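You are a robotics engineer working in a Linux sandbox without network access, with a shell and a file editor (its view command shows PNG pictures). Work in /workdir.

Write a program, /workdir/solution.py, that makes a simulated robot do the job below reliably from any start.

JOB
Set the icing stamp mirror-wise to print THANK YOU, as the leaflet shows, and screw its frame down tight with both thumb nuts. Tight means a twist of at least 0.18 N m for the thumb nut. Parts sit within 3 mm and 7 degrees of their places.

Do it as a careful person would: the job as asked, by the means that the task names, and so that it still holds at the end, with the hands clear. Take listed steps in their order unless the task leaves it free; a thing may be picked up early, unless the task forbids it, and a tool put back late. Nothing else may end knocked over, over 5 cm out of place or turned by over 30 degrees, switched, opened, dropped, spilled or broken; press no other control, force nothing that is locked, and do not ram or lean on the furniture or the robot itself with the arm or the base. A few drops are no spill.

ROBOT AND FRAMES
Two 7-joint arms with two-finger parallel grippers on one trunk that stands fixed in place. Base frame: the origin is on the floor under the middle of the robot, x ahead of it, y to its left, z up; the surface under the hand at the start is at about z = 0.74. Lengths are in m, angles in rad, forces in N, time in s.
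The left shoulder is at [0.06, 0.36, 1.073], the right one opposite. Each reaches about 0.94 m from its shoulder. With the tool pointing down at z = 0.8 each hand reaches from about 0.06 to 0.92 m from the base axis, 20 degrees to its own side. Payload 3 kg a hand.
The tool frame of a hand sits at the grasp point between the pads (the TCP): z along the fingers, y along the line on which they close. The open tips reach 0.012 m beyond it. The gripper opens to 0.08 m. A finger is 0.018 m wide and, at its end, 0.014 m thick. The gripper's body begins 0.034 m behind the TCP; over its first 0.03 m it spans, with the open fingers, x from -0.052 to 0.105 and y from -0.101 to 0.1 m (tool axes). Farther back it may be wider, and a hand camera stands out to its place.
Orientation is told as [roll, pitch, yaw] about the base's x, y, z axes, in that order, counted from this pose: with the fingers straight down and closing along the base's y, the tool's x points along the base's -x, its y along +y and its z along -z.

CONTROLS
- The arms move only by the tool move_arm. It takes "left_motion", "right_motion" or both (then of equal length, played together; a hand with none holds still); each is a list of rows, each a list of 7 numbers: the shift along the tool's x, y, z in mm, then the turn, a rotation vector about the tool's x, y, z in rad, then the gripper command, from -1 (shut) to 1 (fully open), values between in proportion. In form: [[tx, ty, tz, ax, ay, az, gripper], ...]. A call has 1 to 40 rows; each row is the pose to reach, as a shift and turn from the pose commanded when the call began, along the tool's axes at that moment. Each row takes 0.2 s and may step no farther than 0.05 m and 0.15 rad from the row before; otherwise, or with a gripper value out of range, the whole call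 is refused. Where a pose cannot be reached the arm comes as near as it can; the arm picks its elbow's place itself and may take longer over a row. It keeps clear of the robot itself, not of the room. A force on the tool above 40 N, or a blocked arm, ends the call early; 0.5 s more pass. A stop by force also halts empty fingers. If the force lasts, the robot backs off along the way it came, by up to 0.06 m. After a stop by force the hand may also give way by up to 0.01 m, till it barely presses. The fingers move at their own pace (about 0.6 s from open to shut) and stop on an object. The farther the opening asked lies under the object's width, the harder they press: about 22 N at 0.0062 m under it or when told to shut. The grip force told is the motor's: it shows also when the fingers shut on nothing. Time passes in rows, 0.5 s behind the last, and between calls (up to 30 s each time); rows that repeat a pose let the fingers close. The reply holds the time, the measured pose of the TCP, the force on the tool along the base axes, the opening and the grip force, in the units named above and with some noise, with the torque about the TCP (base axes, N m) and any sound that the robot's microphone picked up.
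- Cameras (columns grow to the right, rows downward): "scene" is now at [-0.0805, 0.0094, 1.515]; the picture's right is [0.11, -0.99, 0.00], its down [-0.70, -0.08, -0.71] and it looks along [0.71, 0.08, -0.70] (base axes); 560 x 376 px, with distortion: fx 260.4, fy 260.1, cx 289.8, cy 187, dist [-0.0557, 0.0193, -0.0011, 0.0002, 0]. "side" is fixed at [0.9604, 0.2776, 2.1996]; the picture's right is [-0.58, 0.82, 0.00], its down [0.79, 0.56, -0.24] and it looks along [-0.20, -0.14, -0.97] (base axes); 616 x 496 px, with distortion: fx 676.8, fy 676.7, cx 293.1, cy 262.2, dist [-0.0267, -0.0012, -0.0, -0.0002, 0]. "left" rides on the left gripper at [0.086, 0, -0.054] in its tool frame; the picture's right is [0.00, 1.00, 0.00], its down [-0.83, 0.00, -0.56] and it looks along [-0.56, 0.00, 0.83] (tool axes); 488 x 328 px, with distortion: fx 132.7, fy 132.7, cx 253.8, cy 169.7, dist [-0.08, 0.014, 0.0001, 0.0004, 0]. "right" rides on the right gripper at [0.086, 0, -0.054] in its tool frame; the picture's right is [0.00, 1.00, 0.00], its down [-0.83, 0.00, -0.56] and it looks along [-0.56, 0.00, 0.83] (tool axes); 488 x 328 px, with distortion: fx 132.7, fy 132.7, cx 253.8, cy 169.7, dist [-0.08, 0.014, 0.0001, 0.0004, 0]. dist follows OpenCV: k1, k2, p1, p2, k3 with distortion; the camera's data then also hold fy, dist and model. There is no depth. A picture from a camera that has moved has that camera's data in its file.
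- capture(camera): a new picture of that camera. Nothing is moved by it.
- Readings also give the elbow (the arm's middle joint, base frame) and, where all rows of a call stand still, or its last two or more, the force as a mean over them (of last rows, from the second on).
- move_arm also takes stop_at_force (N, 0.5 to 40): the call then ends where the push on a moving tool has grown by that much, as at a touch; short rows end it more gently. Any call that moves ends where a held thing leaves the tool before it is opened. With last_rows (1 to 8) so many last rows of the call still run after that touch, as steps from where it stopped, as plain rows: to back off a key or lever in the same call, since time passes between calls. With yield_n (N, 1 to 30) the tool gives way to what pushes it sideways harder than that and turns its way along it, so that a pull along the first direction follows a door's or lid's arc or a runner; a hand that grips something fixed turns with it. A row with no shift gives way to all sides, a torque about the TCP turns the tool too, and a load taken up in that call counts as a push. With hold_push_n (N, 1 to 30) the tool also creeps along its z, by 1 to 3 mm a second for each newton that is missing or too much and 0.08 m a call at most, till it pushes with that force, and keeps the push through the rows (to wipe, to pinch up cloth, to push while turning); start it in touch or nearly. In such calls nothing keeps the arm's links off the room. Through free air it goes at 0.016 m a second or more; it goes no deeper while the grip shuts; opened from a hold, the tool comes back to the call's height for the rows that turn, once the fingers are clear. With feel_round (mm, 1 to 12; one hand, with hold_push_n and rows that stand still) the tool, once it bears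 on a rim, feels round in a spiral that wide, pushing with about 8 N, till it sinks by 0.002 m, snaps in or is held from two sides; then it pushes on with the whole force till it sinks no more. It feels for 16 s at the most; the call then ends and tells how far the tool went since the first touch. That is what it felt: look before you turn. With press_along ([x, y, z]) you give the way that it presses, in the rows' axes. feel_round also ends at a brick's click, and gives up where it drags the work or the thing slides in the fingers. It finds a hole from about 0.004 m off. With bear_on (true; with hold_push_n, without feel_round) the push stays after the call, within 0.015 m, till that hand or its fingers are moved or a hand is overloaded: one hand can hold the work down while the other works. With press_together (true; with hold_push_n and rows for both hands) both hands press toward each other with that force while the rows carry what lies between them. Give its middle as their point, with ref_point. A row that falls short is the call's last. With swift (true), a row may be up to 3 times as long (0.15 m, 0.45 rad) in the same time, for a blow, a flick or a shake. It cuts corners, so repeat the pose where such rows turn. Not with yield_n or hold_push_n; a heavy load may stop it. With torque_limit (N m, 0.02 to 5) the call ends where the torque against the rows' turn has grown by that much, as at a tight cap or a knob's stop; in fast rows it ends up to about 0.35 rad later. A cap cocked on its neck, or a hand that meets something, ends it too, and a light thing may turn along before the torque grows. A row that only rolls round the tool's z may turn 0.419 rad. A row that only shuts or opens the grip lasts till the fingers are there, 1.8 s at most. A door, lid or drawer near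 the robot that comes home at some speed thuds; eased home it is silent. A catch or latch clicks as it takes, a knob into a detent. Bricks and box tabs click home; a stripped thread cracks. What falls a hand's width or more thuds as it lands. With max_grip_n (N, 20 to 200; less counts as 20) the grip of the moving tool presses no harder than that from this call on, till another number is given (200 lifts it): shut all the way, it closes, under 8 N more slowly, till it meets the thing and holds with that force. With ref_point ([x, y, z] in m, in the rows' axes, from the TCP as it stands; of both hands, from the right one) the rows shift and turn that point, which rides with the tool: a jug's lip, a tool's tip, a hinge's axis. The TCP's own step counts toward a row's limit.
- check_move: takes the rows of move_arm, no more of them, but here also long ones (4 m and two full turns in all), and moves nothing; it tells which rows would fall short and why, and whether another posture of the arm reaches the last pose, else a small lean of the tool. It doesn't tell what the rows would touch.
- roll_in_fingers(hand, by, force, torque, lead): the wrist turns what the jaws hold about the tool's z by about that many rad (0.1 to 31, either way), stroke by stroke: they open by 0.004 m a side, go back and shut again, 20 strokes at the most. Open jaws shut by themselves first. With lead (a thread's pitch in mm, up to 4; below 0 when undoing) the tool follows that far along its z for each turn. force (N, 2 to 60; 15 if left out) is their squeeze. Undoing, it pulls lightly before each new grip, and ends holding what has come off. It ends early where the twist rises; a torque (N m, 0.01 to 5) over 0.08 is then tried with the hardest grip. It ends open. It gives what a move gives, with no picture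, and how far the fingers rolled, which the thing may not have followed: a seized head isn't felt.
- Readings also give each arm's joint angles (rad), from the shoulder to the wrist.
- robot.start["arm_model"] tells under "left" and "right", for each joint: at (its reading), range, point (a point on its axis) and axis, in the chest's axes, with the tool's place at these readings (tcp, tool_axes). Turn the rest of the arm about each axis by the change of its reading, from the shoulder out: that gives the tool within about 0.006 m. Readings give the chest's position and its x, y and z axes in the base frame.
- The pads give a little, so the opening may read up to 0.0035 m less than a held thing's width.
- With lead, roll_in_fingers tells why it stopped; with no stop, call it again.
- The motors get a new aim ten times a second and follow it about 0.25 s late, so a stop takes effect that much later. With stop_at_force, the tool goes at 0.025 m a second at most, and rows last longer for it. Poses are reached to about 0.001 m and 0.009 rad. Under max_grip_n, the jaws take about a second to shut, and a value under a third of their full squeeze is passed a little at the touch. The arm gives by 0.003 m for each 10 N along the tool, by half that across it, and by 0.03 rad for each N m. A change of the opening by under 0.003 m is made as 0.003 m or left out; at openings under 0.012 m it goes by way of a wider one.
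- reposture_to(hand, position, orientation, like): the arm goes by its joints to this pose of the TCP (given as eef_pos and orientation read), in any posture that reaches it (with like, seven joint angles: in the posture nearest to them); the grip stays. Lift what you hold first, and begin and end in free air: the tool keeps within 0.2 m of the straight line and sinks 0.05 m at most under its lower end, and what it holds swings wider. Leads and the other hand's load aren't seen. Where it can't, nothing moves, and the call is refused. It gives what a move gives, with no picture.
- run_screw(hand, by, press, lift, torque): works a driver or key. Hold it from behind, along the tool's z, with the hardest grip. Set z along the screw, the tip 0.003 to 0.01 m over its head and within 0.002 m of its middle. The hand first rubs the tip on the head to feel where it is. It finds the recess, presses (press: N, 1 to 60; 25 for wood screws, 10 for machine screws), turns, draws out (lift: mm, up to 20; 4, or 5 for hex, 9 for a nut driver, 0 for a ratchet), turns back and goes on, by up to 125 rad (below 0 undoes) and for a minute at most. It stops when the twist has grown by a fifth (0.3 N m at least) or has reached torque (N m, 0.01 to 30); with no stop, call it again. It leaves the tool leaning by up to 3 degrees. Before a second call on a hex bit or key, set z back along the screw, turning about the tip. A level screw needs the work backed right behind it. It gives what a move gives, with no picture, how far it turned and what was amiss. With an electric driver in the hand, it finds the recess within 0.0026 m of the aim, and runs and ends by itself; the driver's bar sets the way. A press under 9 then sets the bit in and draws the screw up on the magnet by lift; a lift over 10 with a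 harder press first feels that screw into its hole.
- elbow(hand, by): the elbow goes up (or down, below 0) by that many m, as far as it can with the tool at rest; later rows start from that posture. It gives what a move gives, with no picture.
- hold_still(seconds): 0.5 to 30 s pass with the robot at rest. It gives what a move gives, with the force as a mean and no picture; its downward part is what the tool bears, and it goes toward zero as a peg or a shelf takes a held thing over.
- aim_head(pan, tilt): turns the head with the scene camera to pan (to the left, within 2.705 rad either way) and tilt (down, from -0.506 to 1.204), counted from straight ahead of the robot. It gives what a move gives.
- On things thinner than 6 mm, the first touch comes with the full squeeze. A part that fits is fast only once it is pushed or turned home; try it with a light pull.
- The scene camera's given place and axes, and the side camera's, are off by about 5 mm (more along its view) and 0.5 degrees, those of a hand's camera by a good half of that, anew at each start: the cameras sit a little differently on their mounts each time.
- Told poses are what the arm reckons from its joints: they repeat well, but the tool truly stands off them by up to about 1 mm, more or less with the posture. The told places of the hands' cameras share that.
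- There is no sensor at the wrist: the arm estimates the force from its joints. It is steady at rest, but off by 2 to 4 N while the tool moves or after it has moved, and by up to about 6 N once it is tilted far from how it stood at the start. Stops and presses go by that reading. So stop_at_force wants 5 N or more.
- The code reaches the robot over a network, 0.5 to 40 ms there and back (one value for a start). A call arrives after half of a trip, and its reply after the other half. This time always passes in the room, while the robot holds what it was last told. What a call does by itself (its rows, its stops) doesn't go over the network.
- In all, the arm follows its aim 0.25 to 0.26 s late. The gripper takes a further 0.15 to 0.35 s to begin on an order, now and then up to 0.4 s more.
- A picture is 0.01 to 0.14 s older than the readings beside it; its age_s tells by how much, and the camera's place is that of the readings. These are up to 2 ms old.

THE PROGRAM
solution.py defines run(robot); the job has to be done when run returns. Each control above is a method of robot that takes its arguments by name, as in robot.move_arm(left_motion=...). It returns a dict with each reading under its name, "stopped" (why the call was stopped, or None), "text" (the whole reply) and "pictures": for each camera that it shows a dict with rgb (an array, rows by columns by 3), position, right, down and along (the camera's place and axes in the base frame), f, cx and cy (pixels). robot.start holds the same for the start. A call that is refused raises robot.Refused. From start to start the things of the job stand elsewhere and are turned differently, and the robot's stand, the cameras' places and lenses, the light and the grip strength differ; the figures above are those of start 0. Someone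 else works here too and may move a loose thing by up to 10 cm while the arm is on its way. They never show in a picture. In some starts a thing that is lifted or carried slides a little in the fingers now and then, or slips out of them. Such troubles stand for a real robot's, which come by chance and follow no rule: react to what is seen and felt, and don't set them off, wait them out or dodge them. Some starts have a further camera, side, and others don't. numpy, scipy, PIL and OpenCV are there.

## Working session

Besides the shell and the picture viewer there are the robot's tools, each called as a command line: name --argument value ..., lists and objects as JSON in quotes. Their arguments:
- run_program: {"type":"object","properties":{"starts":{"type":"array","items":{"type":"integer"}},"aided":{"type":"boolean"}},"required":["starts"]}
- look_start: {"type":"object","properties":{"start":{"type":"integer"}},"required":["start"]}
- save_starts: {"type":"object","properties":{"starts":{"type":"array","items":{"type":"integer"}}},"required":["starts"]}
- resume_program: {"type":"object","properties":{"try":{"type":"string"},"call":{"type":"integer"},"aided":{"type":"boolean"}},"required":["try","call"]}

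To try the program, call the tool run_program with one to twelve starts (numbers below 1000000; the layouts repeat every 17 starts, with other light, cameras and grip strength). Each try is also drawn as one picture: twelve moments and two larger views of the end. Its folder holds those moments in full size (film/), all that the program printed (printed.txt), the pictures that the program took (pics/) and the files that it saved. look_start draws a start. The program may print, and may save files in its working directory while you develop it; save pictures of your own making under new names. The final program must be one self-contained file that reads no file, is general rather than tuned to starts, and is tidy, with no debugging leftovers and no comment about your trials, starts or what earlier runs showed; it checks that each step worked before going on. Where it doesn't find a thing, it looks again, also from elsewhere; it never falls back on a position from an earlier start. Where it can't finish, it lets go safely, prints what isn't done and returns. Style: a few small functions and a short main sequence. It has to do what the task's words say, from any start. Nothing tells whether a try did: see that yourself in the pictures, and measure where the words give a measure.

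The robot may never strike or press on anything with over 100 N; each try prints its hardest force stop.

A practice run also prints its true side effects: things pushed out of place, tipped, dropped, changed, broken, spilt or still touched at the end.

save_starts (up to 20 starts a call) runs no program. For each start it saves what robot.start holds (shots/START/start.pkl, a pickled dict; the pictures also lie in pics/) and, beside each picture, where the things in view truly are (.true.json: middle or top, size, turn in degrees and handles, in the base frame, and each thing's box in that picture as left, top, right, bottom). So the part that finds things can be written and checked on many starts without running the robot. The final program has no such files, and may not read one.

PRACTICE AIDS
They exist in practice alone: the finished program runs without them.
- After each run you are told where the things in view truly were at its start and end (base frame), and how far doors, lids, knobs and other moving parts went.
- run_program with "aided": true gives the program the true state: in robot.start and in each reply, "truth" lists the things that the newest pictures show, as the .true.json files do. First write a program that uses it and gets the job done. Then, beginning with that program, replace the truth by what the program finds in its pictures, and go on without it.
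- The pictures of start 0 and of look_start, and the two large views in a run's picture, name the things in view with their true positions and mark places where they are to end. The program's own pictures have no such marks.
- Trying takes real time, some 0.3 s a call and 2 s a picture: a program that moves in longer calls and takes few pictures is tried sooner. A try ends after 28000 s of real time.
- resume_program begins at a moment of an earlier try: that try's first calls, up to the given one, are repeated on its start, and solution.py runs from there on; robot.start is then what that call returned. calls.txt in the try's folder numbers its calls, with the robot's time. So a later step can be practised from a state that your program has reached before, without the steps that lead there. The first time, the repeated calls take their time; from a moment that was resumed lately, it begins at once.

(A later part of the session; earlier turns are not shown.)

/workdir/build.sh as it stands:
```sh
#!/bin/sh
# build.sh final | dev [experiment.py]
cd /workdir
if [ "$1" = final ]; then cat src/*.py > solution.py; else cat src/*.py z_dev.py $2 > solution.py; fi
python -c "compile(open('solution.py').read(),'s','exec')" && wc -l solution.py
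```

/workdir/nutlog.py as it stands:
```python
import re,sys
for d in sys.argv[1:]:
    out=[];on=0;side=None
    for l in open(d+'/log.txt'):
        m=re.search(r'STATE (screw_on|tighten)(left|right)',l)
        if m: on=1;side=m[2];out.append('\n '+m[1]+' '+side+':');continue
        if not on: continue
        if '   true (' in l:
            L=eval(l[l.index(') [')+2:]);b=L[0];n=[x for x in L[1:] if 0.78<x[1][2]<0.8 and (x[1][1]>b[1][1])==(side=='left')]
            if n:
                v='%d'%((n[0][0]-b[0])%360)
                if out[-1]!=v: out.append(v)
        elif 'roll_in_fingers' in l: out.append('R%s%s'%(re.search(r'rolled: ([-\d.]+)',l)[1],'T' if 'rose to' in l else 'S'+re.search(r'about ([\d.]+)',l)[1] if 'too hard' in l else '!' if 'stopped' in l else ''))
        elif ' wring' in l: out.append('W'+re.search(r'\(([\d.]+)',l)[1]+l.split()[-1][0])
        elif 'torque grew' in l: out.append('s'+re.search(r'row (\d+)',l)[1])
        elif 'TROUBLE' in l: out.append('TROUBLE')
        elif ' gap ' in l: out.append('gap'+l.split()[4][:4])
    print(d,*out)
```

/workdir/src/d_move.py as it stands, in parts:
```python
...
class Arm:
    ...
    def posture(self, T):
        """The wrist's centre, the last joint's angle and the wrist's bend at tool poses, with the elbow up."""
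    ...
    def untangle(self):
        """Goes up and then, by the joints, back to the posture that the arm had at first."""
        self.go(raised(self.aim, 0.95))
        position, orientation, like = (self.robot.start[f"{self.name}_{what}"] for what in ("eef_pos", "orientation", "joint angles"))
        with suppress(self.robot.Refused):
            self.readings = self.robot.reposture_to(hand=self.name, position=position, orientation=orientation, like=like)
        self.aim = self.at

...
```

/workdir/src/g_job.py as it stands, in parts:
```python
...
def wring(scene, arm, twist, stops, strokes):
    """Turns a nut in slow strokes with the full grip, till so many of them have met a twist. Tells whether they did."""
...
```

```bash
cd /workdir; cut -c1-170 runs/031_start0/log.txt
```

```text
[0 0s] UNTANGLE left [-0.55, 0.628, 0.456, 2.056, -2.32, -0.284, 1.375]
[1 275s]     ELBOW move_arm [0.2699, 0.4389, 1.311] [0.0219, -0.3722, 1.3969] [0.5827, 0.2774, 0.884] [0.5002, -0.3995, 1.1503]
[2 280s]     ELBOW move_arm [0.2498, 0.4361, 1.3279] [0.0219, -0.3722, 1.3969] [0.5835, 0.2776, 0.9331] [0.5002, -0.3997, 1.1502]
[3 281s]     ELBOW move_arm [0.248, 0.4401, 1.3282] [0.0219, -0.3722, 1.3969] [0.583, 0.2765, 0.9386] [0.5002, -0.3999, 1.1502]
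[4 287s]  untangled [0.166, -0.19, 0.129, 2.201, 0.026, 1.129, 0.283] (530.4 213.7 1102.3 yaw 0.2 lean -0)
[5 289s]   JOINTS left [ 0.12  0.26  0.08  2.22 -0.04  0.67  0.23] model roll 0.20 bend 0.62 (599.8 249.8 900.1 yaw 0.1 lean 0)
[7 293s]   JOINTS left [ 0.24  0.6  -0.27  1.85  0.02  0.69  1.44] model roll 1.58 bend 0.63 (706.8 382.7 849.6 yaw 82.5 lean -8)
[12 303s]   JOINTS left [-0.18  0.92  0.47  1.31 -0.16  1.15 -2.13] model roll -2.33 bend 0.89 (754.2 218.2 850.5 yaw -135.5 lean -16)
[16 312s]   JOINTS left [ 0.23  0.82 -0.2   1.42  0.61  1.14  0.92] model roll 1.00 bend 0.80 (747.0 242.1 850.7 yaw 66.6 lean 24)
[20 320s]   JOINTS left [ 0.16  0.89  0.18  1.31 -0.17  0.96 -1.93] model roll -2.01 bend 0.82 (773.5 148.7 850.1 yaw -131.7 lean -0)
[21 323s]     ELBOW move_arm [0.281, 0.4389, 1.2999] [0.0219, -0.3722, 1.3969] [0.6845, 0.3561, 0.8499] [0.5002, -0.3999, 1.1502]
[21 323s]   JOINTS left [-0.49  0.56  0.45  2.02  0.62  0.55 -1.84] model roll -1.98 bend 0.37 (684.5 356.1 849.9 yaw -68.3 lean -32)
[25 330s]   JOINTS left [ 1.06  0.64 -0.59  1.93  0.36  0.64  0.87] model roll 1.24 bend 0.56 (627.6 73.0 850.2 yaw 33.6 lean -8)
[29 339s]   JOINTS left [ 0.74  0.7  -0.02  1.72 -1.09  0.68 -1.19] model roll -1.24 bend 0.28 (626.6 -64.4 850.4 yaw -159.3 lean 40)
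[32 346s]   JOINTS left [0.08 0.69 0.02 1.64 0.37 1.43 0.43] model roll 0.43 bend 0.92 (612.9 233.0 850.4 yaw 28.6 lean 40)
[37 356s]   JOINTS left [ 0.4   1.14  0.49  0.89 -0.35  1.47 -2.73] model roll -2.89 bend 0.99 (637.5 -90.0 850.4 yaw 159.0 lean -16)
[42 366s]   JOINTS left [ 0.18  0.95 -0.16  1.14  0.15  1.62 -0.  ] model roll 0.06 bend 1.00 (701.0 297.9 850.4 yaw -1.2 lean 32)
[46 374s]   JOINTS left [-0.28  0.39  0.36  2.15 -0.21  1.19 -3.12] model roll -3.23 bend 0.92 (505.5 343.3 850.5 yaw 168.4 lean -32)
[50 383s]   JOINTS left [ 0.12  0.7  -0.21  1.59  0.21  1.28  0.06] model roll 0.15 bend 0.95 (667.9 380.1 850.4 yaw 13.7 lean 24)
[53 388s]   JOINTS left [0.37 0.99 0.09 1.16 0.51 1.62 0.69] model roll 0.67 bend 0.84 (596.8 -12.1 850.4 yaw 22.3 lean 48)
[54 390s]   JOINTS left [ 0.39  0.59 -0.32  1.9   0.16  0.57  0.54] model roll 0.74 bend 0.53 (710.8 311.5 850.3 yaw 31.0 lean -8)
[56 394s]   JOINTS left [ 0.58  0.55 -0.15  1.88  0.24  0.83  0.65] model roll 0.72 bend 0.72 (609.1 85.5 851.0 yaw 21.6 lean 8)
[58 398s]   JOINTS left [ 0.21  0.85 -0.18  1.39 -0.46  1.09 -1.09] model roll -1.03 bend 0.75 (767.2 387.9 849.8 yaw -81.8 lean 32)
[60 404s]   JOINTS left [ 0.13  0.59  0.51  1.88 -0.39  1.19 -3.14] model roll -3.33 bend 0.90 (521.5 67.6 850.6 yaw 131.4 lean -24)
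[65 413s]   JOINTS left [ 0.29  0.77 -0.4   1.53  0.08  1.25 -0.53] model roll -0.37 bend 0.94 (686.2 406.2 850.3 yaw -25.4 lean 24)
[67 417s]   JOINTS left [ 0.37  0.48 -0.22  2.02 -0.45  1.   -0.73] model roll -0.67 bend 0.73 (602.6 342.4 850.0 yaw -69.1 lean 32)
[69 419s]   JOINTS left [ 0.47  0.54 -0.26  1.99 -0.55  1.24 -0.6 ] model roll -0.53 bend 0.76 (569.5 351.3 850.3 yaw -66.3 lean 48)
[78 431s]   JOINTS left [ 0.04  0.7  -0.15  1.66  0.53  0.78  1.5 ] model roll 1.58 bend 0.62 (753.9 395.6 849.8 yaw 112.3 lean 16)
[81 440s]   JOINTS left [ 0.32  0.69 -0.11  1.74 -1.03  0.66 -1.18] model roll -1.21 bend 0.29 (754.4 256.8 850.0 yaw -129.5 lean 40)
[84 447s]   JOINTS left [0.2  0.55 0.08 1.87 0.37 1.17 0.55] model roll 0.52 bend 0.85 (573.7 150.0 850.8 yaw 28.0 lean 32)
[89 457s]   JOINTS left [-0.24  0.79  0.21  1.53 -0.21  0.7  -3.05] model roll -3.17 bend 0.63 (793.5 407.3 849.6 yaw -177.8 lean 8)
[92 462s]   JOINTS left [ 0.5   0.38 -0.21  2.17 -0.18  0.8  -0.7 ] model roll -0.63 bend 0.70 (570.7 233.8 850.6 yaw -65.0 lean 16)
[93 465s]   JOINTS left [ 0.63  0.76 -0.29  1.63 -0.64  0.94 -1.07] model roll -1.00 bend 0.57 (718.8 192.5 849.9 yaw -109.7 lean 40)
[95 468s]   JOINTS left [ 0.78  1.03 -0.02  1.03 -0.41  1.24 -1.09] model roll -1.09 bend 0.86 (646.2 -113.9 850.3 yaw -116.3 lean 24)
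[96 470s]   JOINTS left [ 1.11  0.77 -0.17  1.6  -0.79  1.13 -0.89] model roll -0.86 bend 0.58 (527.3 -109.0 851.0 yaw -134.3 lean 48)
[99 476s]   JOINTS left [ 0.04  0.5   0.06  2.09  0.08  0.28 -0.24] model roll -0.28 bend 0.27 (692.3 299.7 850.8 yaw -14.5 lean -16)
[102 482s]   JOINTS left [-0.35  0.58  0.3   1.98  1.1   0.75  0.88] model roll 0.88 bend 0.24 (683.0 313.9 850.8 yaw 108.2 lean 48)
[107 492s]   JOINTS left [ 0.51  0.69  0.07  1.66 -0.61  1.13 -0.8 ] model roll -0.83 bend 0.76 (636.7 88.1 850.2 yaw -99.0 lean 32)
[109 496s]   JOINTS left [-0.02  0.71  0.    1.71 -0.01  0.45  0.01] model roll 0.01 bend 0.43 (786.7 370.5 850.4 yaw 1.2 lean -16)
[112 503s]   JOINTS left [-0.08  0.75  0.56  1.69 -0.51  0.85 -1.98] model roll -2.28 bend 0.70 (680.7 94.1 850.1 yaw -153.7 lean -0)
[115 509s]   JOINTS left [ 0.72  1.   -0.2   1.14  0.2   0.89  0.02] model roll 0.11 bend 0.77 (721.1 -80.1 850.7 yaw -27.9 lean -8)
[118 515s]   JOINTS left [ 0.52  0.33 -0.37  2.25  0.45  0.98  0.33] model roll 0.43 bend 0.76 (515.5 255.7 850.0 yaw 29.6 lean 24)
[122 521s]   JOINTS left [ 0.34  0.58 -0.32  1.92  0.71  0.65  1.56] model roll 1.73 bend 0.49 (702.1 313.7 850.7 yaw 117.0 lean 16)
[128 534s]   JOINTS left [ 0.34  0.84  0.36  1.42 -0.22  1.04 -2.44] model roll -2.61 bend 0.86 (631.6 -51.6 850.0 yaw 178.7 lean -8)
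[135 547s]   JOINTS left [ 0.76  0.62 -0.52  1.89  0.44  0.74  1.59] model roll 1.87 bend 0.64 (666.1 185.6 850.5 yaw 91.0 lean 0)
[140 557s]   JOINTS left [ 0.67  1.07 -0.12  1.09 -0.87  1.03 -1.24] model roll -1.23 bend 0.49 (774.4 9.8 850.3 yaw -134.4 lean 48)
[142 562s]   JOINTS left [-0.14  0.33  0.4   2.25 -0.3   0.86 -3.29] model roll -3.42 bend 0.74 (532.0 247.0 850.4 yaw 143.2 lean -16)
[146 569s]   JOINTS left [ 0.26  0.95  0.19  1.19 -0.02  1.02 -1.67] model roll -1.74 bend 0.84 (755.4 56.6 850.3 yaw -117.1 lean -8)
[149 577s]   JOINTS left [ 0.62  0.8  -0.16  1.55  0.99  0.61  1.57] model roll 1.68 bend 0.34 (710.8 -23.1 849.8 yaw 104.1 lean 32)
[153 588s]   JOINTS left [-0.08  0.71  0.24  1.72 -0.44  0.48 -2.62] model roll -2.81 bend 0.43 (770.8 258.4 849.6 yaw -176.0 lean 16)
[155 591s]   JOINTS left [ 0.46  0.39 -0.26  2.24 -0.72  0.42 -1.41] model roll -1.38 bend 0.29 (618.7 258.4 849.9 yaw -131.2 lean 24)
[157 594s]   JOINTS left [ 0.17  0.22  0.2   2.46 -0.09  0.46 -2.24] model roll -2.31 bend 0.44 (506.8 181.1 850.2 yaw -154.1 lean -0)
[158 596s]   JOINTS left [ 0.17  0.46  0.31  2.03 -0.07  0.94 -2.79] model roll -2.90 bend 0.80 (539.9 108.0 850.2 yaw 171.1 lean -16)
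[161 602s]   JOINTS left [ 0.38  0.34 -0.22  2.28  0.15  0.54 -0.62] model roll -0.52 bend 0.51 (588.2 277.6 850.2 yaw -38.2 lean -0)
[163 607s]   JOINTS left [ 0.66  0.38 -0.12  2.21  0.88  0.57  1.2 ] model roll 1.28 bend 0.35 (530.8 51.8 850.0 yaw 80.7 lean 24)
[166 612s]   JOINTS left [ 0.86  0.94 -0.24  1.24  0.11  0.88  0.78] model roll 0.90 bend 0.76 (660.8 -126.4 849.7 yaw 6.9 lean -8)
[171 622s]   JOINTS left [-0.24  0.37  0.31  2.18 -0.24  0.9  -3.25] model roll -3.35 bend 0.77 (562.2 336.7 850.2 yaw 160.1 lean -16)
[175 629s]   JOINTS left [ 0.31  0.67 -0.24  1.75 -0.28  1.47 -0.45] model roll -0.37 bend 0.92 (577.6 385.3 850.1 yaw -37.6 lean 48)
[178 636s]   JOINTS left [-0.34  0.6   0.28  1.78 -0.19  1.21 -3.08] model roll -3.19 bend 0.93 (623.3 415.6 849.6 yaw -178.5 lean -24)
[183 645s]   JOINTS left [ 0.79  0.65 -0.57  2.03  0.1   0.26  0.75] model roll 1.26 bend 0.26 (703.8 233.3 850.4 yaw 27.6 lean -24)
[185 648s]   JOINTS left [ 0.17  0.81  0.09  1.43 -0.09  0.91  1.  ] model roll 0.96 bend 0.79 (763.7 183.7 849.8 yaw 40.9 lean 0)
[186 651s]   JOINTS left [0.2  0.67 0.14 1.71 0.28 0.73 1.56] model roll 1.50 bend 0.63 (696.7 113.8 849.5 yaw 83.7 lean 16)
[191 660s]   JOINTS left [-0.16  0.81  0.37  1.5  -0.17  0.88 -1.5 ] model roll -1.68 bend 0.76 (764.6 246.5 849.6 yaw -97.5 lean -8)
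[193 663s]   JOINTS left [ 0.43  0.38 -0.09  2.19 -0.62  0.91 -0.71] model roll -0.70 bend 0.63 (559.8 256.8 850.2 yaw -87.4 lean 32)
[196 670s]   JOINTS left [ 0.17  0.62 -0.03  1.79  0.76  1.12  0.77] model roll 0.79 bend 0.66 (640.3 178.8 849.9 yaw 63.6 lean 40)
[199 676s]   JOINTS left [-0.22  0.79  0.28  1.51  0.23  1.02 -2.05] model roll -2.16 bend 0.78 (742.0 299.7 849.9 yaw -108.8 lean -24)
[201 680s]   JOINTS left [ 0.47  0.34  0.01  2.24 -0.47  0.64 -1.07] model roll -1.09 bend 0.53 (544.5 139.1 850.1 yaw -111.1 lean 16)
[201 680s] END real 280 cpu 1 pictures 0 rss 113 elbows 0.4401 -0.3722 60 j5 1.101 j6 0.264
```

```bash
cd /workdir
./build.sh dev
```

```text
1582 solution.py
```

run_program --starts '[0,43,28,30,31,33]' --aided true

```text
start 0: the program ran to its end; ended at 1824 s after 1008 calls; force stops 0; side effects: none; picture: runs/032_start0/film.png
truly, at the start (base frame, m): stamp block middle [0.751, 0.077, 0.771], turned 90.0 degrees; letter t tile middle [0.625, 0.406, 0.764], turned 47.0 degrees; letter h tile middle [0.524, 0.017, 0.75], turned 38.0 degrees; letter a tile middle [0.852, -0.027, 0.764], turned 162.0 degrees; letter n tile middle [0.852, 0.404, 0.764], turned -169.0 degrees; letter k tile middle [0.69, 0.387, 0.764], turned 93.0 degrees; heart tile middle [0.63, -0.111, 0.764], turned 24.0 degrees; letter y tile middle [0.856, -0.093, 0.764], turned -84.0 degrees; letter o tile middle [0.731, 0.274, 0.764], turned 31.0 degrees; letter u tile middle [0.751, -0.197, 0.758], turned -32.0 degrees; heart tile middle [0.784, 0.4, 0.764], turned -60.0 degrees; stamp frame middle [0.614, 0.107, 0.771], turned -87.0 degrees; thumb nut middle [0.579, 0.34, 0.757], turned 149.0 degrees; thumb nut middle [0.577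, -0.07, 0.757], turned -97.0 degrees; frame rest middle [0.614, 0.107, 0.758], turned -87.0 degrees; blue prep board middle [0.709, 0.113, 0.746], turned -87.0 degrees
truly, at the end (base frame, m): stamp block middle [0.755, 0.078, 0.771], turned 85.0 degrees; letter t tile middle [0.772, 0.03, 0.784], turned -95.0 degrees; letter h tile middle [0.774, 0.053, 0.784], turned -96.0 degrees; letter a tile middle [0.776, 0.076, 0.784], turned -96.0 degrees; letter n tile middle [0.779, 0.099, 0.784], turned 85.0 degrees; letter k tile middle [0.781, 0.122, 0.784], turned -95.0 degrees; heart tile middle [0.737, 0.126, 0.784], turned -95.0 degrees; letter y tile middle [0.731, 0.057, 0.784], turned -95.0 degrees; letter o tile middle [0.733, 0.08, 0.784], turned 85.0 degrees; letter u tile middle [0.735, 0.103, 0.784], turned -95.0 degrees; heart tile middle [0.729, 0.034, 0.784], turned -95.0 degrees; stamp frame middle [0.755, 0.077, 0.784], turned -95.0 degrees; thumb nut middle [0.763, 0.171, 0.785], turned 100.0 degrees; thumb nut middle [0.746, -0.016, 0.785], turned -134.0 degrees; door lever middle [0.389, 0.722, 1.021], turned to -0.0 degrees (shut 0.0, open 40.0)
truly, parts that move: door lever turns from 0 (shut) to 40 (open) degrees: -0 at the start, -0 to -0 on the way, -0 at the end
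Done: the stamp is set and screwed down.
grip 22.8 elbow 0.446 troubles 1

start 43: the program ran to its end; ended at 1771 s after 1031 calls; force stops 0; side effects: none; picture: runs/032_start43/film.png
truly, at the start (base frame, m): stamp block middle [0.75, 0.095, 0.771], turned -90.0 degrees; letter t tile middle [0.839, 0.175, 0.764], turned -172.0 degrees; letter h tile middle [0.831, 0.071, 0.764], turned -138.0 degrees; letter a tile middle [0.796, -0.146, 0.764], turned -114.0 degrees; letter n tile middle [0.883, 0.345, 0.751], turned -111.0 degrees; letter k tile middle [0.707, 0.325, 0.764], turned -154.0 degrees; heart tile middle [0.758, -0.057, 0.764], turned 49.0 degrees; letter y tile middle [0.894, -0.129, 0.752], turned 174.0 degrees; letter o tile middle [0.574, 0.305, 0.764], turned -179.0 degrees; letter u tile middle [0.769, -0.227, 0.752], turned 170.0 degrees; heart tile middle [0.672, 0.255, 0.764], turned 64.0 degrees; stamp frame middle [0.595, 0.096, 0.771], turned -90.0 degrees; thumb nut middle [0.75, 0.25, 0.757], turned 3.0 degrees; thumb nut middle [0.832, -0.01, 0.757], turned 170.0 degrees; frame rest middle [0.595, 0.096, 0.758], turned -90.0 degrees; blue prep board middle [0.69, 0.096, 0.746], turned -90.0 degrees
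truly, at the end (base frame, m): stamp block middle [0.751, 0.096, 0.771], turned -90.0 degrees; letter t tile middle [0.773, 0.049, 0.784], turned -90.0 degrees; letter h tile middle [0.773, 0.073, 0.784], turned 90.0 degrees; letter a tile middle [0.773, 0.096, 0.784], turned -90.0 degrees; letter n tile middle [0.773, 0.119, 0.784], turned -90.0 degrees; letter k tile middle [0.773, 0.141, 0.784], turned -90.0 degrees; heart tile middle [0.758, -0.057, 0.764], turned 49.0 degrees; letter y tile middle [0.894, -0.129, 0.752], turned 174.0 degrees; letter o tile middle [0.729, 0.096, 0.784], turned -90.0 degrees; letter u tile middle [0.729, 0.119, 0.784], turned -91.0 degrees; heart tile middle [0.73, 0.142, 0.784], turned -90.0 degrees; stamp frame middle [0.595, 0.096, 0.771], turned -90.0 degrees; thumb nut middle [0.75, 0.25, 0.757], turned 3.0 degrees; thumb nut middle [0.832, -0.01, 0.757], turned 170.0 degrees; door lever middle [0.389, 0.722, 1.021], turned to -0.0 degrees (shut 0.0, open 40.0)
truly, parts that move: door lever turns from 0 (shut) to 40 (open) degrees: -0 at the start, -0 to -0 on the way, -0 at the end
Stopped, because the Y lies where it cannot be gripped. Not done: setting the tiles, laying the frame, screwing on the left nut, screwing on the right nut, tightening the left nut, tightening the right nut.
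grip 40.8 elbow 0.45 troubles 7

start 28: the program ran to its end; ended at 1980 s after 1126 calls; force stops 0; side effects: none; picture: runs/032_start28/film.png
truly, at the start (base frame, m): stamp block middle [0.77, 0.09, 0.771], turned -91.0 degrees; letter t tile middle [0.521, 0.373, 0.751], turned -120.0 degrees; letter h tile middle [0.663, -0.202, 0.764], turned -2.0 degrees; letter a tile middle [0.851, -0.032, 0.764], turned -19.0 degrees; letter n tile middle [0.777, 0.295, 0.764], turned 174.0 degrees; letter k tile middle [0.859, 0.038, 0.764], turned -122.0 degrees; heart tile middle [0.64, -0.054, 0.764], turned -38.0 degrees; letter y tile middle [0.519, 0.149, 0.75], turned -10.0 degrees; letter o tile middle [0.838, 0.401, 0.758], turned -39.0 degrees; letter u tile middle [0.697, -0.2, 0.764], turned -2.0 degrees; heart tile middle [0.552, 0.293, 0.764], turned -30.0 degrees; stamp frame middle [0.615, 0.093, 0.771], turned -91.0 degrees; thumb nut middle [0.666, 0.236, 0.757], turned -88.0 degrees; thumb nut middle [0.535, -0.072, 0.753], turned -58.0 degrees; frame rest middle [0.615, 0.093, 0.758], turned -91.0 degrees; blue prep board middle [0.71, 0.091, 0.746], turned -91.0 degrees
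truly, at the end (base frame, m): stamp block middle [0.782, 0.081, 0.771], turned -102.0 degrees; letter t tile middle [0.793, 0.032, 0.784], turned -102.0 degrees; letter h tile middle [0.799, 0.054, 0.784], turned -102.0 degrees; letter a tile middle [0.804, 0.077, 0.784], turned -102.0 degrees; letter n tile middle [0.809, 0.099, 0.784], turned -102.0 degrees; letter k tile middle [0.813, 0.122, 0.784], turned -102.0 degrees; heart tile middle [0.77, 0.131, 0.784], turned -102.0 degrees; letter y tile middle [0.756, 0.064, 0.784], turned -102.0 degrees; letter o tile middle [0.761, 0.086, 0.784], turned -102.0 degrees; letter u tile middle [0.766, 0.109, 0.784], turned -102.0 degrees; heart tile middle [0.751, 0.041, 0.784], turned -102.0 degrees; stamp frame middle [0.783, 0.082, 0.784], turned -102.0 degrees; thumb nut middle [0.802, 0.173, 0.785], turned 135.0 degrees; thumb nut middle [0.762, -0.01, 0.785], turned -91.0 degrees; door lever middle [0.389, 0.722, 1.021], turned to -0.0 degrees (shut 0.0, open 40.0)
truly, parts that move: door lever turns from 0 (shut) to 40 (open) degrees: -0 at the start, -0 to -0 on the way, -0 at the end
Done: the stamp is set and screwed down.
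grip 22.7 elbow 0.4692 troubles 0

start 30: the program ran to its end; ended at 1793 s after 1043 calls; force stops 0; side effects: none; picture: runs/032_start30/film.png
truly, at the start (base frame, m): stamp block middle [0.758, 0.1, 0.771], turned -90.0 degrees; letter t tile middle [0.571, 0.341, 0.764], turned -163.0 degrees; letter h tile middle [0.856, -0.179, 0.764], turned 101.0 degrees; letter a tile middle [0.768, -0.088, 0.764], turned -92.0 degrees; letter n tile middle [0.638, -0.044, 0.764], turned 66.0 degrees; letter k tile middle [0.662, 0.398, 0.764], turned 88.0 degrees; heart tile middle [0.673, -0.196, 0.764], turned -159.0 degrees; letter y tile middle [0.825, -0.048, 0.764], turned 110.0 degrees; letter o tile middle [0.62, 0.432, 0.751], turned 156.0 degrees; letter u tile middle [0.727, -0.232, 0.752], turned 28.0 degrees; heart tile middle [0.79, 0.264, 0.764], turned -70.0 degrees; stamp frame middle [0.603, 0.099, 0.771], turned -90.0 degrees; thumb nut middle [0.785, 0.323, 0.757], turned -1.0 degrees; thumb nut middle [0.704, -0.049, 0.757], turned 143.0 degrees; frame rest middle [0.603, 0.099, 0.758], turned -90.0 degrees; blue prep board middle [0.698, 0.1, 0.746], turned -90.0 degrees
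truly, at the end (base frame, m): stamp block middle [0.766, 0.096, 0.771], turned -91.0 degrees; letter t tile middle [0.788, 0.05, 0.784], turned -91.0 degrees; letter h tile middle [0.788, 0.073, 0.784], turned 89.0 degrees; letter a tile middle [0.788, 0.096, 0.784], turned -91.0 degrees; letter n tile middle [0.789, 0.118, 0.784], turned 89.0 degrees; letter k tile middle [0.789, 0.142, 0.784], turned -91.0 degrees; heart tile middle [0.744, 0.05, 0.784], turned -91.0 degrees; letter y tile middle [0.744, 0.073, 0.784], turned -91.0 degrees; letter o tile middle [0.745, 0.096, 0.784], turned -91.0 degrees; letter u tile middle [0.745, 0.119, 0.784], turned -91.0 degrees; heart tile middle [0.746, 0.142, 0.784], turned -91.0 degrees; stamp frame middle [0.767, 0.096, 0.784], turned -91.0 degrees; thumb nut middle [0.768, 0.19, 0.785], turned -38.0 degrees; thumb nut middle [0.765, 0.002, 0.785], turned 93.0 degrees; door lever middle [0.389, 0.722, 1.021], turned to -0.0 degrees (shut 0.0, open 40.0)
truly, parts that move: door lever turns from 0 (shut) to 40 (open) degrees: -0 at the start, -0 to -0 on the way, -0 at the end
Done: the stamp is set and screwed down.
grip 38.7 elbow 0.4711 troubles 4

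start 31: the program ran to its end; ended at 1742 s after 964 calls; force stops 0; side effects: none; picture: runs/032_start31/film.png
truly, at the start (base frame, m): stamp block middle [0.779, 0.104, 0.771], turned -91.0 degrees; letter t tile middle [0.838, 0.395, 0.764], turned 72.0 degrees; letter h tile middle [0.873, 0.178, 0.764], turned -74.0 degrees; letter a tile middle [0.802, -0.127, 0.764], turned 114.0 degrees; letter n tile middle [0.623, 0.311, 0.764], turned -174.0 degrees; letter k tile middle [0.863, 0.232, 0.764], turned 26.0 degrees; heart tile middle [0.852, -0.09, 0.764], turned 94.0 degrees; letter y tile middle [0.751, -0.088, 0.764], turned 177.0 degrees; letter o tile middle [0.786, 0.273, 0.764], turned 40.0 degrees; letter u tile middle [0.695, -0.206, 0.758], turned 28.0 degrees; heart tile middle [0.573, 0.368, 0.764], turned 21.0 degrees; stamp frame middle [0.624, 0.108, 0.771], turned -91.0 degrees; thumb nut middle [0.552, 0.256, 0.753], turned -57.0 degrees; thumb nut middle [0.683, -0.083, 0.757], turned -71.0 degrees; frame rest middle [0.624, 0.108, 0.758], turned -91.0 degrees; blue prep board middle [0.719, 0.106, 0.746], turned -91.0 degrees
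truly, at the end (base frame, m): stamp block middle [0.776, 0.099, 0.771], turned -96.0 degrees; letter t tile middle [0.793, 0.05, 0.784], turned -96.0 degrees; letter h tile middle [0.795, 0.073, 0.784], turned 84.0 degrees; letter a tile middle [0.798, 0.096, 0.784], turned -96.0 degrees; letter n tile middle [0.8, 0.119, 0.784], turned -96.0 degrees; letter k tile middle [0.803, 0.142, 0.784], turned -96.0 degrees; heart tile middle [0.759, 0.147, 0.784], turned -96.0 degrees; letter y tile middle [0.752, 0.078, 0.784], turned -96.0 degrees; letter o tile middle [0.754, 0.101, 0.784], turned -96.0 degrees; letter u tile middle [0.757, 0.124, 0.784], turned -96.0 degrees; heart tile middle [0.749, 0.055, 0.784], turned -96.0 degrees; stamp frame middle [0.776, 0.099, 0.784], turned -96.0 degrees; thumb nut middle [0.786, 0.192, 0.785], turned -72.0 degrees; thumb nut middle [0.766, 0.005, 0.785], turned -124.0 degrees; door lever middle [0.389, 0.722, 1.021], turned to -0.0 degrees (shut 0.0, open 40.0)
truly, parts that move: door lever turns from 0 (shut) to 40 (open) degrees: -0 at the start, -0 to -0 on the way, -0 at the end
Done: the stamp is set and screwed down.
grip 38.0 elbow 0.4321 troubles 2

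start 33: the program ran to its end; ended at 1838 s after 1092 calls; force stops 0; side effects: none; picture: runs/032_start33/film.png
truly, at the start (base frame, m): stamp block middle [0.767, -0.052, 0.771], turned -92.0 degrees; letter t tile middle [0.81, 0.181, 0.764], turned -6.0 degrees; letter h tile middle [0.851, -0.393, 0.751], turned 7.0 degrees; letter a tile middle [0.866, -0.189, 0.764], turned -100.0 degrees; letter n tile middle [0.67, 0.235, 0.764], turned -135.0 degrees; letter k tile middle [0.867, -0.101, 0.764], turned -111.0 degrees; heart tile middle [0.823, -0.21, 0.764], turned 6.0 degrees; letter y tile middle [0.87, -0.054, 0.764], turned 134.0 degrees; letter o tile middle [0.566, 0.18, 0.764], turned -170.0 degrees; letter u tile middle [0.754, -0.329, 0.764], turned 2.0 degrees; heart tile middle [0.778, 0.269, 0.75], turned 94.0 degrees; stamp frame middle [0.612, -0.047, 0.771], turned -92.0 degrees; thumb nut middle [0.743, 0.135, 0.757], turned -165.0 degrees; thumb nut middle [0.69, -0.203, 0.757], turned -129.0 degrees; frame rest middle [0.612, -0.047, 0.758], turned -92.0 degrees; blue prep board middle [0.707, -0.05, 0.746], turned -92.0 degrees
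truly, at the end (base frame, m): stamp block middle [0.749, -0.055, 0.771], turned -96.0 degrees; letter t tile middle [0.766, -0.104, 0.784], turned -96.0 degrees; letter h tile middle [0.769, -0.081, 0.784], turned -97.0 degrees; letter a tile middle [0.771, -0.058, 0.784], turned -96.0 degrees; letter n tile middle [0.774, -0.035, 0.784], turned -97.0 degrees; letter k tile middle [0.777, -0.012, 0.784], turned -97.0 degrees; heart tile middle [0.732, -0.007, 0.784], turned -97.0 degrees; letter y tile middle [0.725, -0.076, 0.784], turned -97.0 degrees; letter o tile middle [0.728, -0.053, 0.784], turned -96.0 degrees; letter u tile middle [0.73, -0.03, 0.784], turned -96.0 degrees; heart tile middle [0.722, -0.099, 0.784], turned -96.0 degrees; stamp frame middle [0.75, -0.055, 0.784], turned -96.0 degrees; thumb nut middle [0.76, 0.038, 0.785], turned 141.0 degrees; thumb nut middle [0.739, -0.149, 0.785], turned 155.0 degrees; door lever middle [0.389, 0.572, 1.021], turned to -0.0 degrees (shut 0.0, open 40.0)
truly, parts that move: door lever turns from 0 (shut) to 40 (open) degrees: -0 at the start, -0 to -0 on the way, -0 at the end
Done: the stamp is set and screwed down.
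grip 43.9 elbow 0.4301 troubles 1
```

```bash
cd /workdir
grep -v ELBOW runs/032_start43/log.txt | sed -n '/STATE bring Y/,$p' | grep -v "locate" | cut -c1-200 | head -40; for s in 0 28 30 31 33; do echo == $s; grep -E "TROUBLE|SLID|UNTANGLE|JOINTS" runs/032_start$s/log.txt | cut -c1-170 | head -14; done; python nutlog.py runs/032_start{0,28,30,31,33}; tail -qn1 runs/032_*/log.txt
```

```text
[641 985s] STATE bring Y
[658 1015s] examine right tile -> tile 0.71 (895.3 -130.3 753.8 yaw 174.4 tilt 156.8) TRUE letter y tile d=[-1.3  1.3 -1.8] yaw 174.0 tilt 155
[658 1015s]  fitting cost 3918.5
[658 1015s]  regrasp cost 232.0 right (576.0 330.1 772.8 yaw -90.0 lean 48)
[658 1015s] TROUBLE in handle the Y lies where it cannot be gripped
[658 1015s] let_go right False
[658 1015s] let_go left False
[667 1032s]  spot_frame (595.9 95.3 767.0 yaw -90.2 tilt 0.0) 0.95 stamp frame [0.595, 0.096, 0.771] yaw -90.0 tilt 0;
[667 1032s] overview (691.2 94.2 752.0 yaw -90.1 tilt 0.0) (751.5 94.9 776.6 yaw -90.5 tilt 0.0) (595.9 95.3 767.0 yaw -90.2 tilt 0.0)
[667 1032s] STATE bring Y
[685 1061s] examine right tile -> tile 0.71 (895.2 -130.8 753.2 yaw 175.4 tilt 159.4) TRUE letter y tile d=[-1.2  1.8 -1.2] yaw 174.0 tilt 155
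[685 1061s]  fitting cost 3998.0
[685 1061s]  regrasp cost 240.0 right (576.0 330.1 772.8 yaw -90.0 lean 48)
[685 1061s] TROUBLE in handle the Y lies where it cannot be gripped
[685 1061s] let_go right False
[685 1061s] let_go left False
[695 1077s]  spot_frame (594.6 95.9 767.0 yaw -90.1 tilt 0.0) 0.94 stamp frame [0.595, 0.096, 0.771] yaw -90.0 tilt 0;
[695 1077s] overview (688.8 93.9 752.0 yaw -89.9 tilt 0.0) (751.2 95.3 776.6 yaw -90.6 tilt 0.0) (594.6 95.9 767.0 yaw -90.1 tilt 0.0)
[695 1077s] STATE bring Y
[711 1105s] examine right tile -> tile 0.71 (895.3 -130.4 753.8 yaw -6.2 tilt 158.7) TRUE letter y tile d=[-1.3  1.4 -1.8] yaw 174.0 tilt 155
[711 1105s]  fitting cost 4621.2
[711 1105s]  regrasp cost 231.4 right (576.0 330.1 772.9 yaw -90.0 lean 48)
[711 1105s] TROUBLE in handle the Y lies where it cannot be gripped
[711 1105s] let_go right False
[711 1105s] let_go left False
[723 1123s]  spot_frame (595.3 95.8 767.0 yaw -89.9 tilt 0.0) 0.96 stamp frame [0.595, 0.096, 0.771] yaw -90.0 tilt 0;
[723 1123s] overview (690.1 94.2 752.0 yaw -90.0 tilt 0.0) (751.6 95.1 776.6 yaw -90.9 tilt 0.0) (595.3 95.8 767.0 yaw -89.9 tilt 0.0)
[723 1123s] survey
[780 1190s] loose nut:0.87(833,-10) nut:0.85(750,250) heart:1.17(759,-57) tile:0.20(940,-73) tile:0.13(939,-49) tile:0.10(939,52) tile:0.08(906,-142) tile:0.07(894,-113) tile:0.06(849,-205) tile:0.05(
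[780 1190s] STATE bring Y
[797 1251s] noticed nut:0.87(833,-10) nut:0.85(750,250) heart:1.17(759,-57) tile:0.13(939,-49) tile:0.10(939,52) tile:0.08(906,-142) tile:0.07(894,-113) tile:0.06(849,-205) tile:0.05(943,91) tile:0.04
[797 1251s] examine right tile -> nothing TRUE letter y tile d=[-46.  -56.5  -5. ] yaw 174.0 tilt 155
[809 1277s] noticed nut:0.87(833,-10) nut:0.85(750,250) heart:1.17(759,-57) tile:0.10(939,52) tile:0.08(906,-142) tile:0.07(894,-113) tile:0.06(849,-205) tile:0.05(943,91) tile:0.04(531,392)
[809 1277s] examine right tile -> nothing TRUE letter y tile d=[-44.5 -80.5  -5. ] yaw 174.0 tilt 155
[828 1333s] noticed nut:0.87(833,-10) nut:0.85(750,250) heart:1.17(759,-57) tile:0.08(906,-142) tile:0.07(894,-113) tile:0.06(849,-205) tile:0.05(943,91) tile:0.04(531,392)
[828 1333s] examine left tile -> nothing TRUE thumb nut d=[-106.5  -62.     0. ] yaw 170.0 tilt 0
[845 1392s] examine right tile -> tile 0.73 (895.2 -130.2 753.6 yaw -5.2 tilt 156.2) TRUE letter y tile d=[-1.2  1.2 -1.6] yaw 174.0 tilt 155
[845 1392s]  fitting cost 4495.5
[845 1392s]  regrasp cost 235.5 right (576.0 333.5 776.7 yaw -90.0 lean 48)
[845 1392s] TROUBLE in handle the Y lies where it cannot be gripped
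== 0
[690 1125s] UNTANGLE right [0.288, 0.323, 0.047, 1.977, -0.016, 0.834, -0.649]
[692 1128s] TROUBLE in travel the right hand did not get to its place: a joint was at its end
== 28
[341 503s]   JOINTS left [ 1.08  0.45 -0.6   2.3   0.51  0.52 -0.35] model roll 0.01 bend 0.44 (533.6 142.6 824.7 yaw -24.5 lean -0)
== 30
[201 307s] TROUBLE in travel the right hand did not get to its place: stopped in row 9 (right hand): the held thing left the tool; the commanded pose is now the measured 
[391 571s] TROUBLE in travel the right hand did not get to its place: stopped in row 9 (right hand): the held thing left the tool; the commanded pose is now the measured 
[453 649s] TROUBLE in fit the U did not go into its place
[653 925s] TROUBLE in fit the Y did not go into its place
== 31
[201 311s] TROUBLE in travel the left hand did not get to its place: stopped in row 4 (left hand): the held thing left the tool; the commanded pose is now the measured on
[229 359s] TROUBLE in travel the left hand did not get to its place: stopped in row 6 (left hand): the held thing left the tool; the commanded pose is now the measured on
== 33
[429 654s]   JOINTS right [ 0.88  0.5  -0.61  2.22  0.55  0.57  1.43] model roll 1.80 bend 0.48 (588.2 -235.2 824.8 yaw -90.4 lean 0)
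[751 1093s] TROUBLE in fit the heart did not go into its place
runs/032_start0 
 screw_on left: gapinf 57 R19.722 7 R18.431T TROUBLE 25 
 screw_on left: 25 gap-1.4 25 R7.749T 21 gap-1.5 
 screw_on right: gapinf 168 R14.905 32 R13.038 8 R9.809T 147 gap-1.4 
 tighten left: 22 21 s13 21 s14 21 s14 W0.22T 21 20 19 18 17 W0.35F 15 gap-1.5 
 tighten right: 146 147 s12 147 s12 146 145 s13 W0.22T 145 144 143 s13 143 s14 142 s15 W0.35T 141 gap-2.0
runs/032_start28 
 screw_on left: gapinf 335 336 R19.548 299 R19.548 262 R3.403T 243 gap-1.2 
 screw_on right: gapinf 42 R14.923 270 R12.078 298 R11.467T 18 gap-1.2 
 tighten left: 243 s20 242 s10 242 s10 W0.22T 242 240 239 238 s13 238 s13 238 237 s14 W0.35T 237 gap-1.6 
 tighten right: 18 s8 18 s8 17 s8 W0.22T 17 15 14 s9 13 12 s21 11 s10 W0.35T 11 gap-1.6
runs/032_start30 
 screw_on left: gapinf 87 R16.406 225 R19.722 173 R2.81T 52 gap-1.6 
 screw_on right: gapinf 221 222 R11.432 288 R13.718 219 R11.519 284 R1.553T 203 gap-1.4 
 tighten left: 52 s8 53 s7 54 s7 W0.22T 56 s10 56 s12 52 s8 W0.35T 53 gap-1.5 
 tighten right: 203 202 s7 201 s7 200 s7 W0.22T 197 s10 185 s9 184 s8 W0.35T 184 gap-1.6
runs/032_start31 
 screw_on left: gapinf 67 R19.548 30 R19.548 39 R4.416T 34 gap-1.5 
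 screw_on right: gapinf 17 16 R15.533 206 R16.581 331 R6.213T 351 gap-1.4 
 tighten left: 33 34 s10 31 s10 32 s8 W0.22T 33 s9 33 s12 28 s13 W0.35T 24 gap-1.5 
 tighten right: 351 s8 346 s7 344 s8 W0.22T 342 s8 342 s8 341 s11 W0.35T 332 gap-1.5
runs/032_start33 
 screw_on left: gapinf 284 R16.598 55 R16.598 177 R4.677T 252 gap-1.6 
 screw_on right: gapinf 285 R17.279 17 R17.279 108 R4.032T 264 gap-1.4 
 tighten left: 252 253 s7 252 s7 251 s7 W0.22T 251 s8 248 s9 248 s13 W0.35T 238 gap-1.6 
 tighten right: 264 s7 261 s7 257 s7 W0.22T 255 s8 250 s8 250 s8 W0.35T 251 gap-1.5
[1008 1824s] END real 2911 cpu 139 pictures 166 rss 513 elbows 0.446 -0.431 139 j5 1.066 j6 0.358
[1126 1980s] END real 2952 cpu 182 pictures 175 rss 522 elbows 0.4692 -0.4342 169 j5 1.016 j6 0.279
[1043 1793s] END real 2598 cpu 154 pictures 160 rss 489 elbows 0.4711 -0.436 145 j5 0.555 j6 0.342
[964 1742s] END real 2508 cpu 183 pictures 160 rss 498 elbows 0.4321 -0.4082 126 j5 0.62 j6 0.328
[1092 1838s] END real 2589 cpu 170 pictures 165 rss 478 elbows 0.4301 -0.427 157 j5 0.846 j6 0.337
[1031 1771s] END real 2090 cpu 521 pictures 196 rss 703 elbows 0.45 -0.4381 187 j5 0.803 j6 0.36
```

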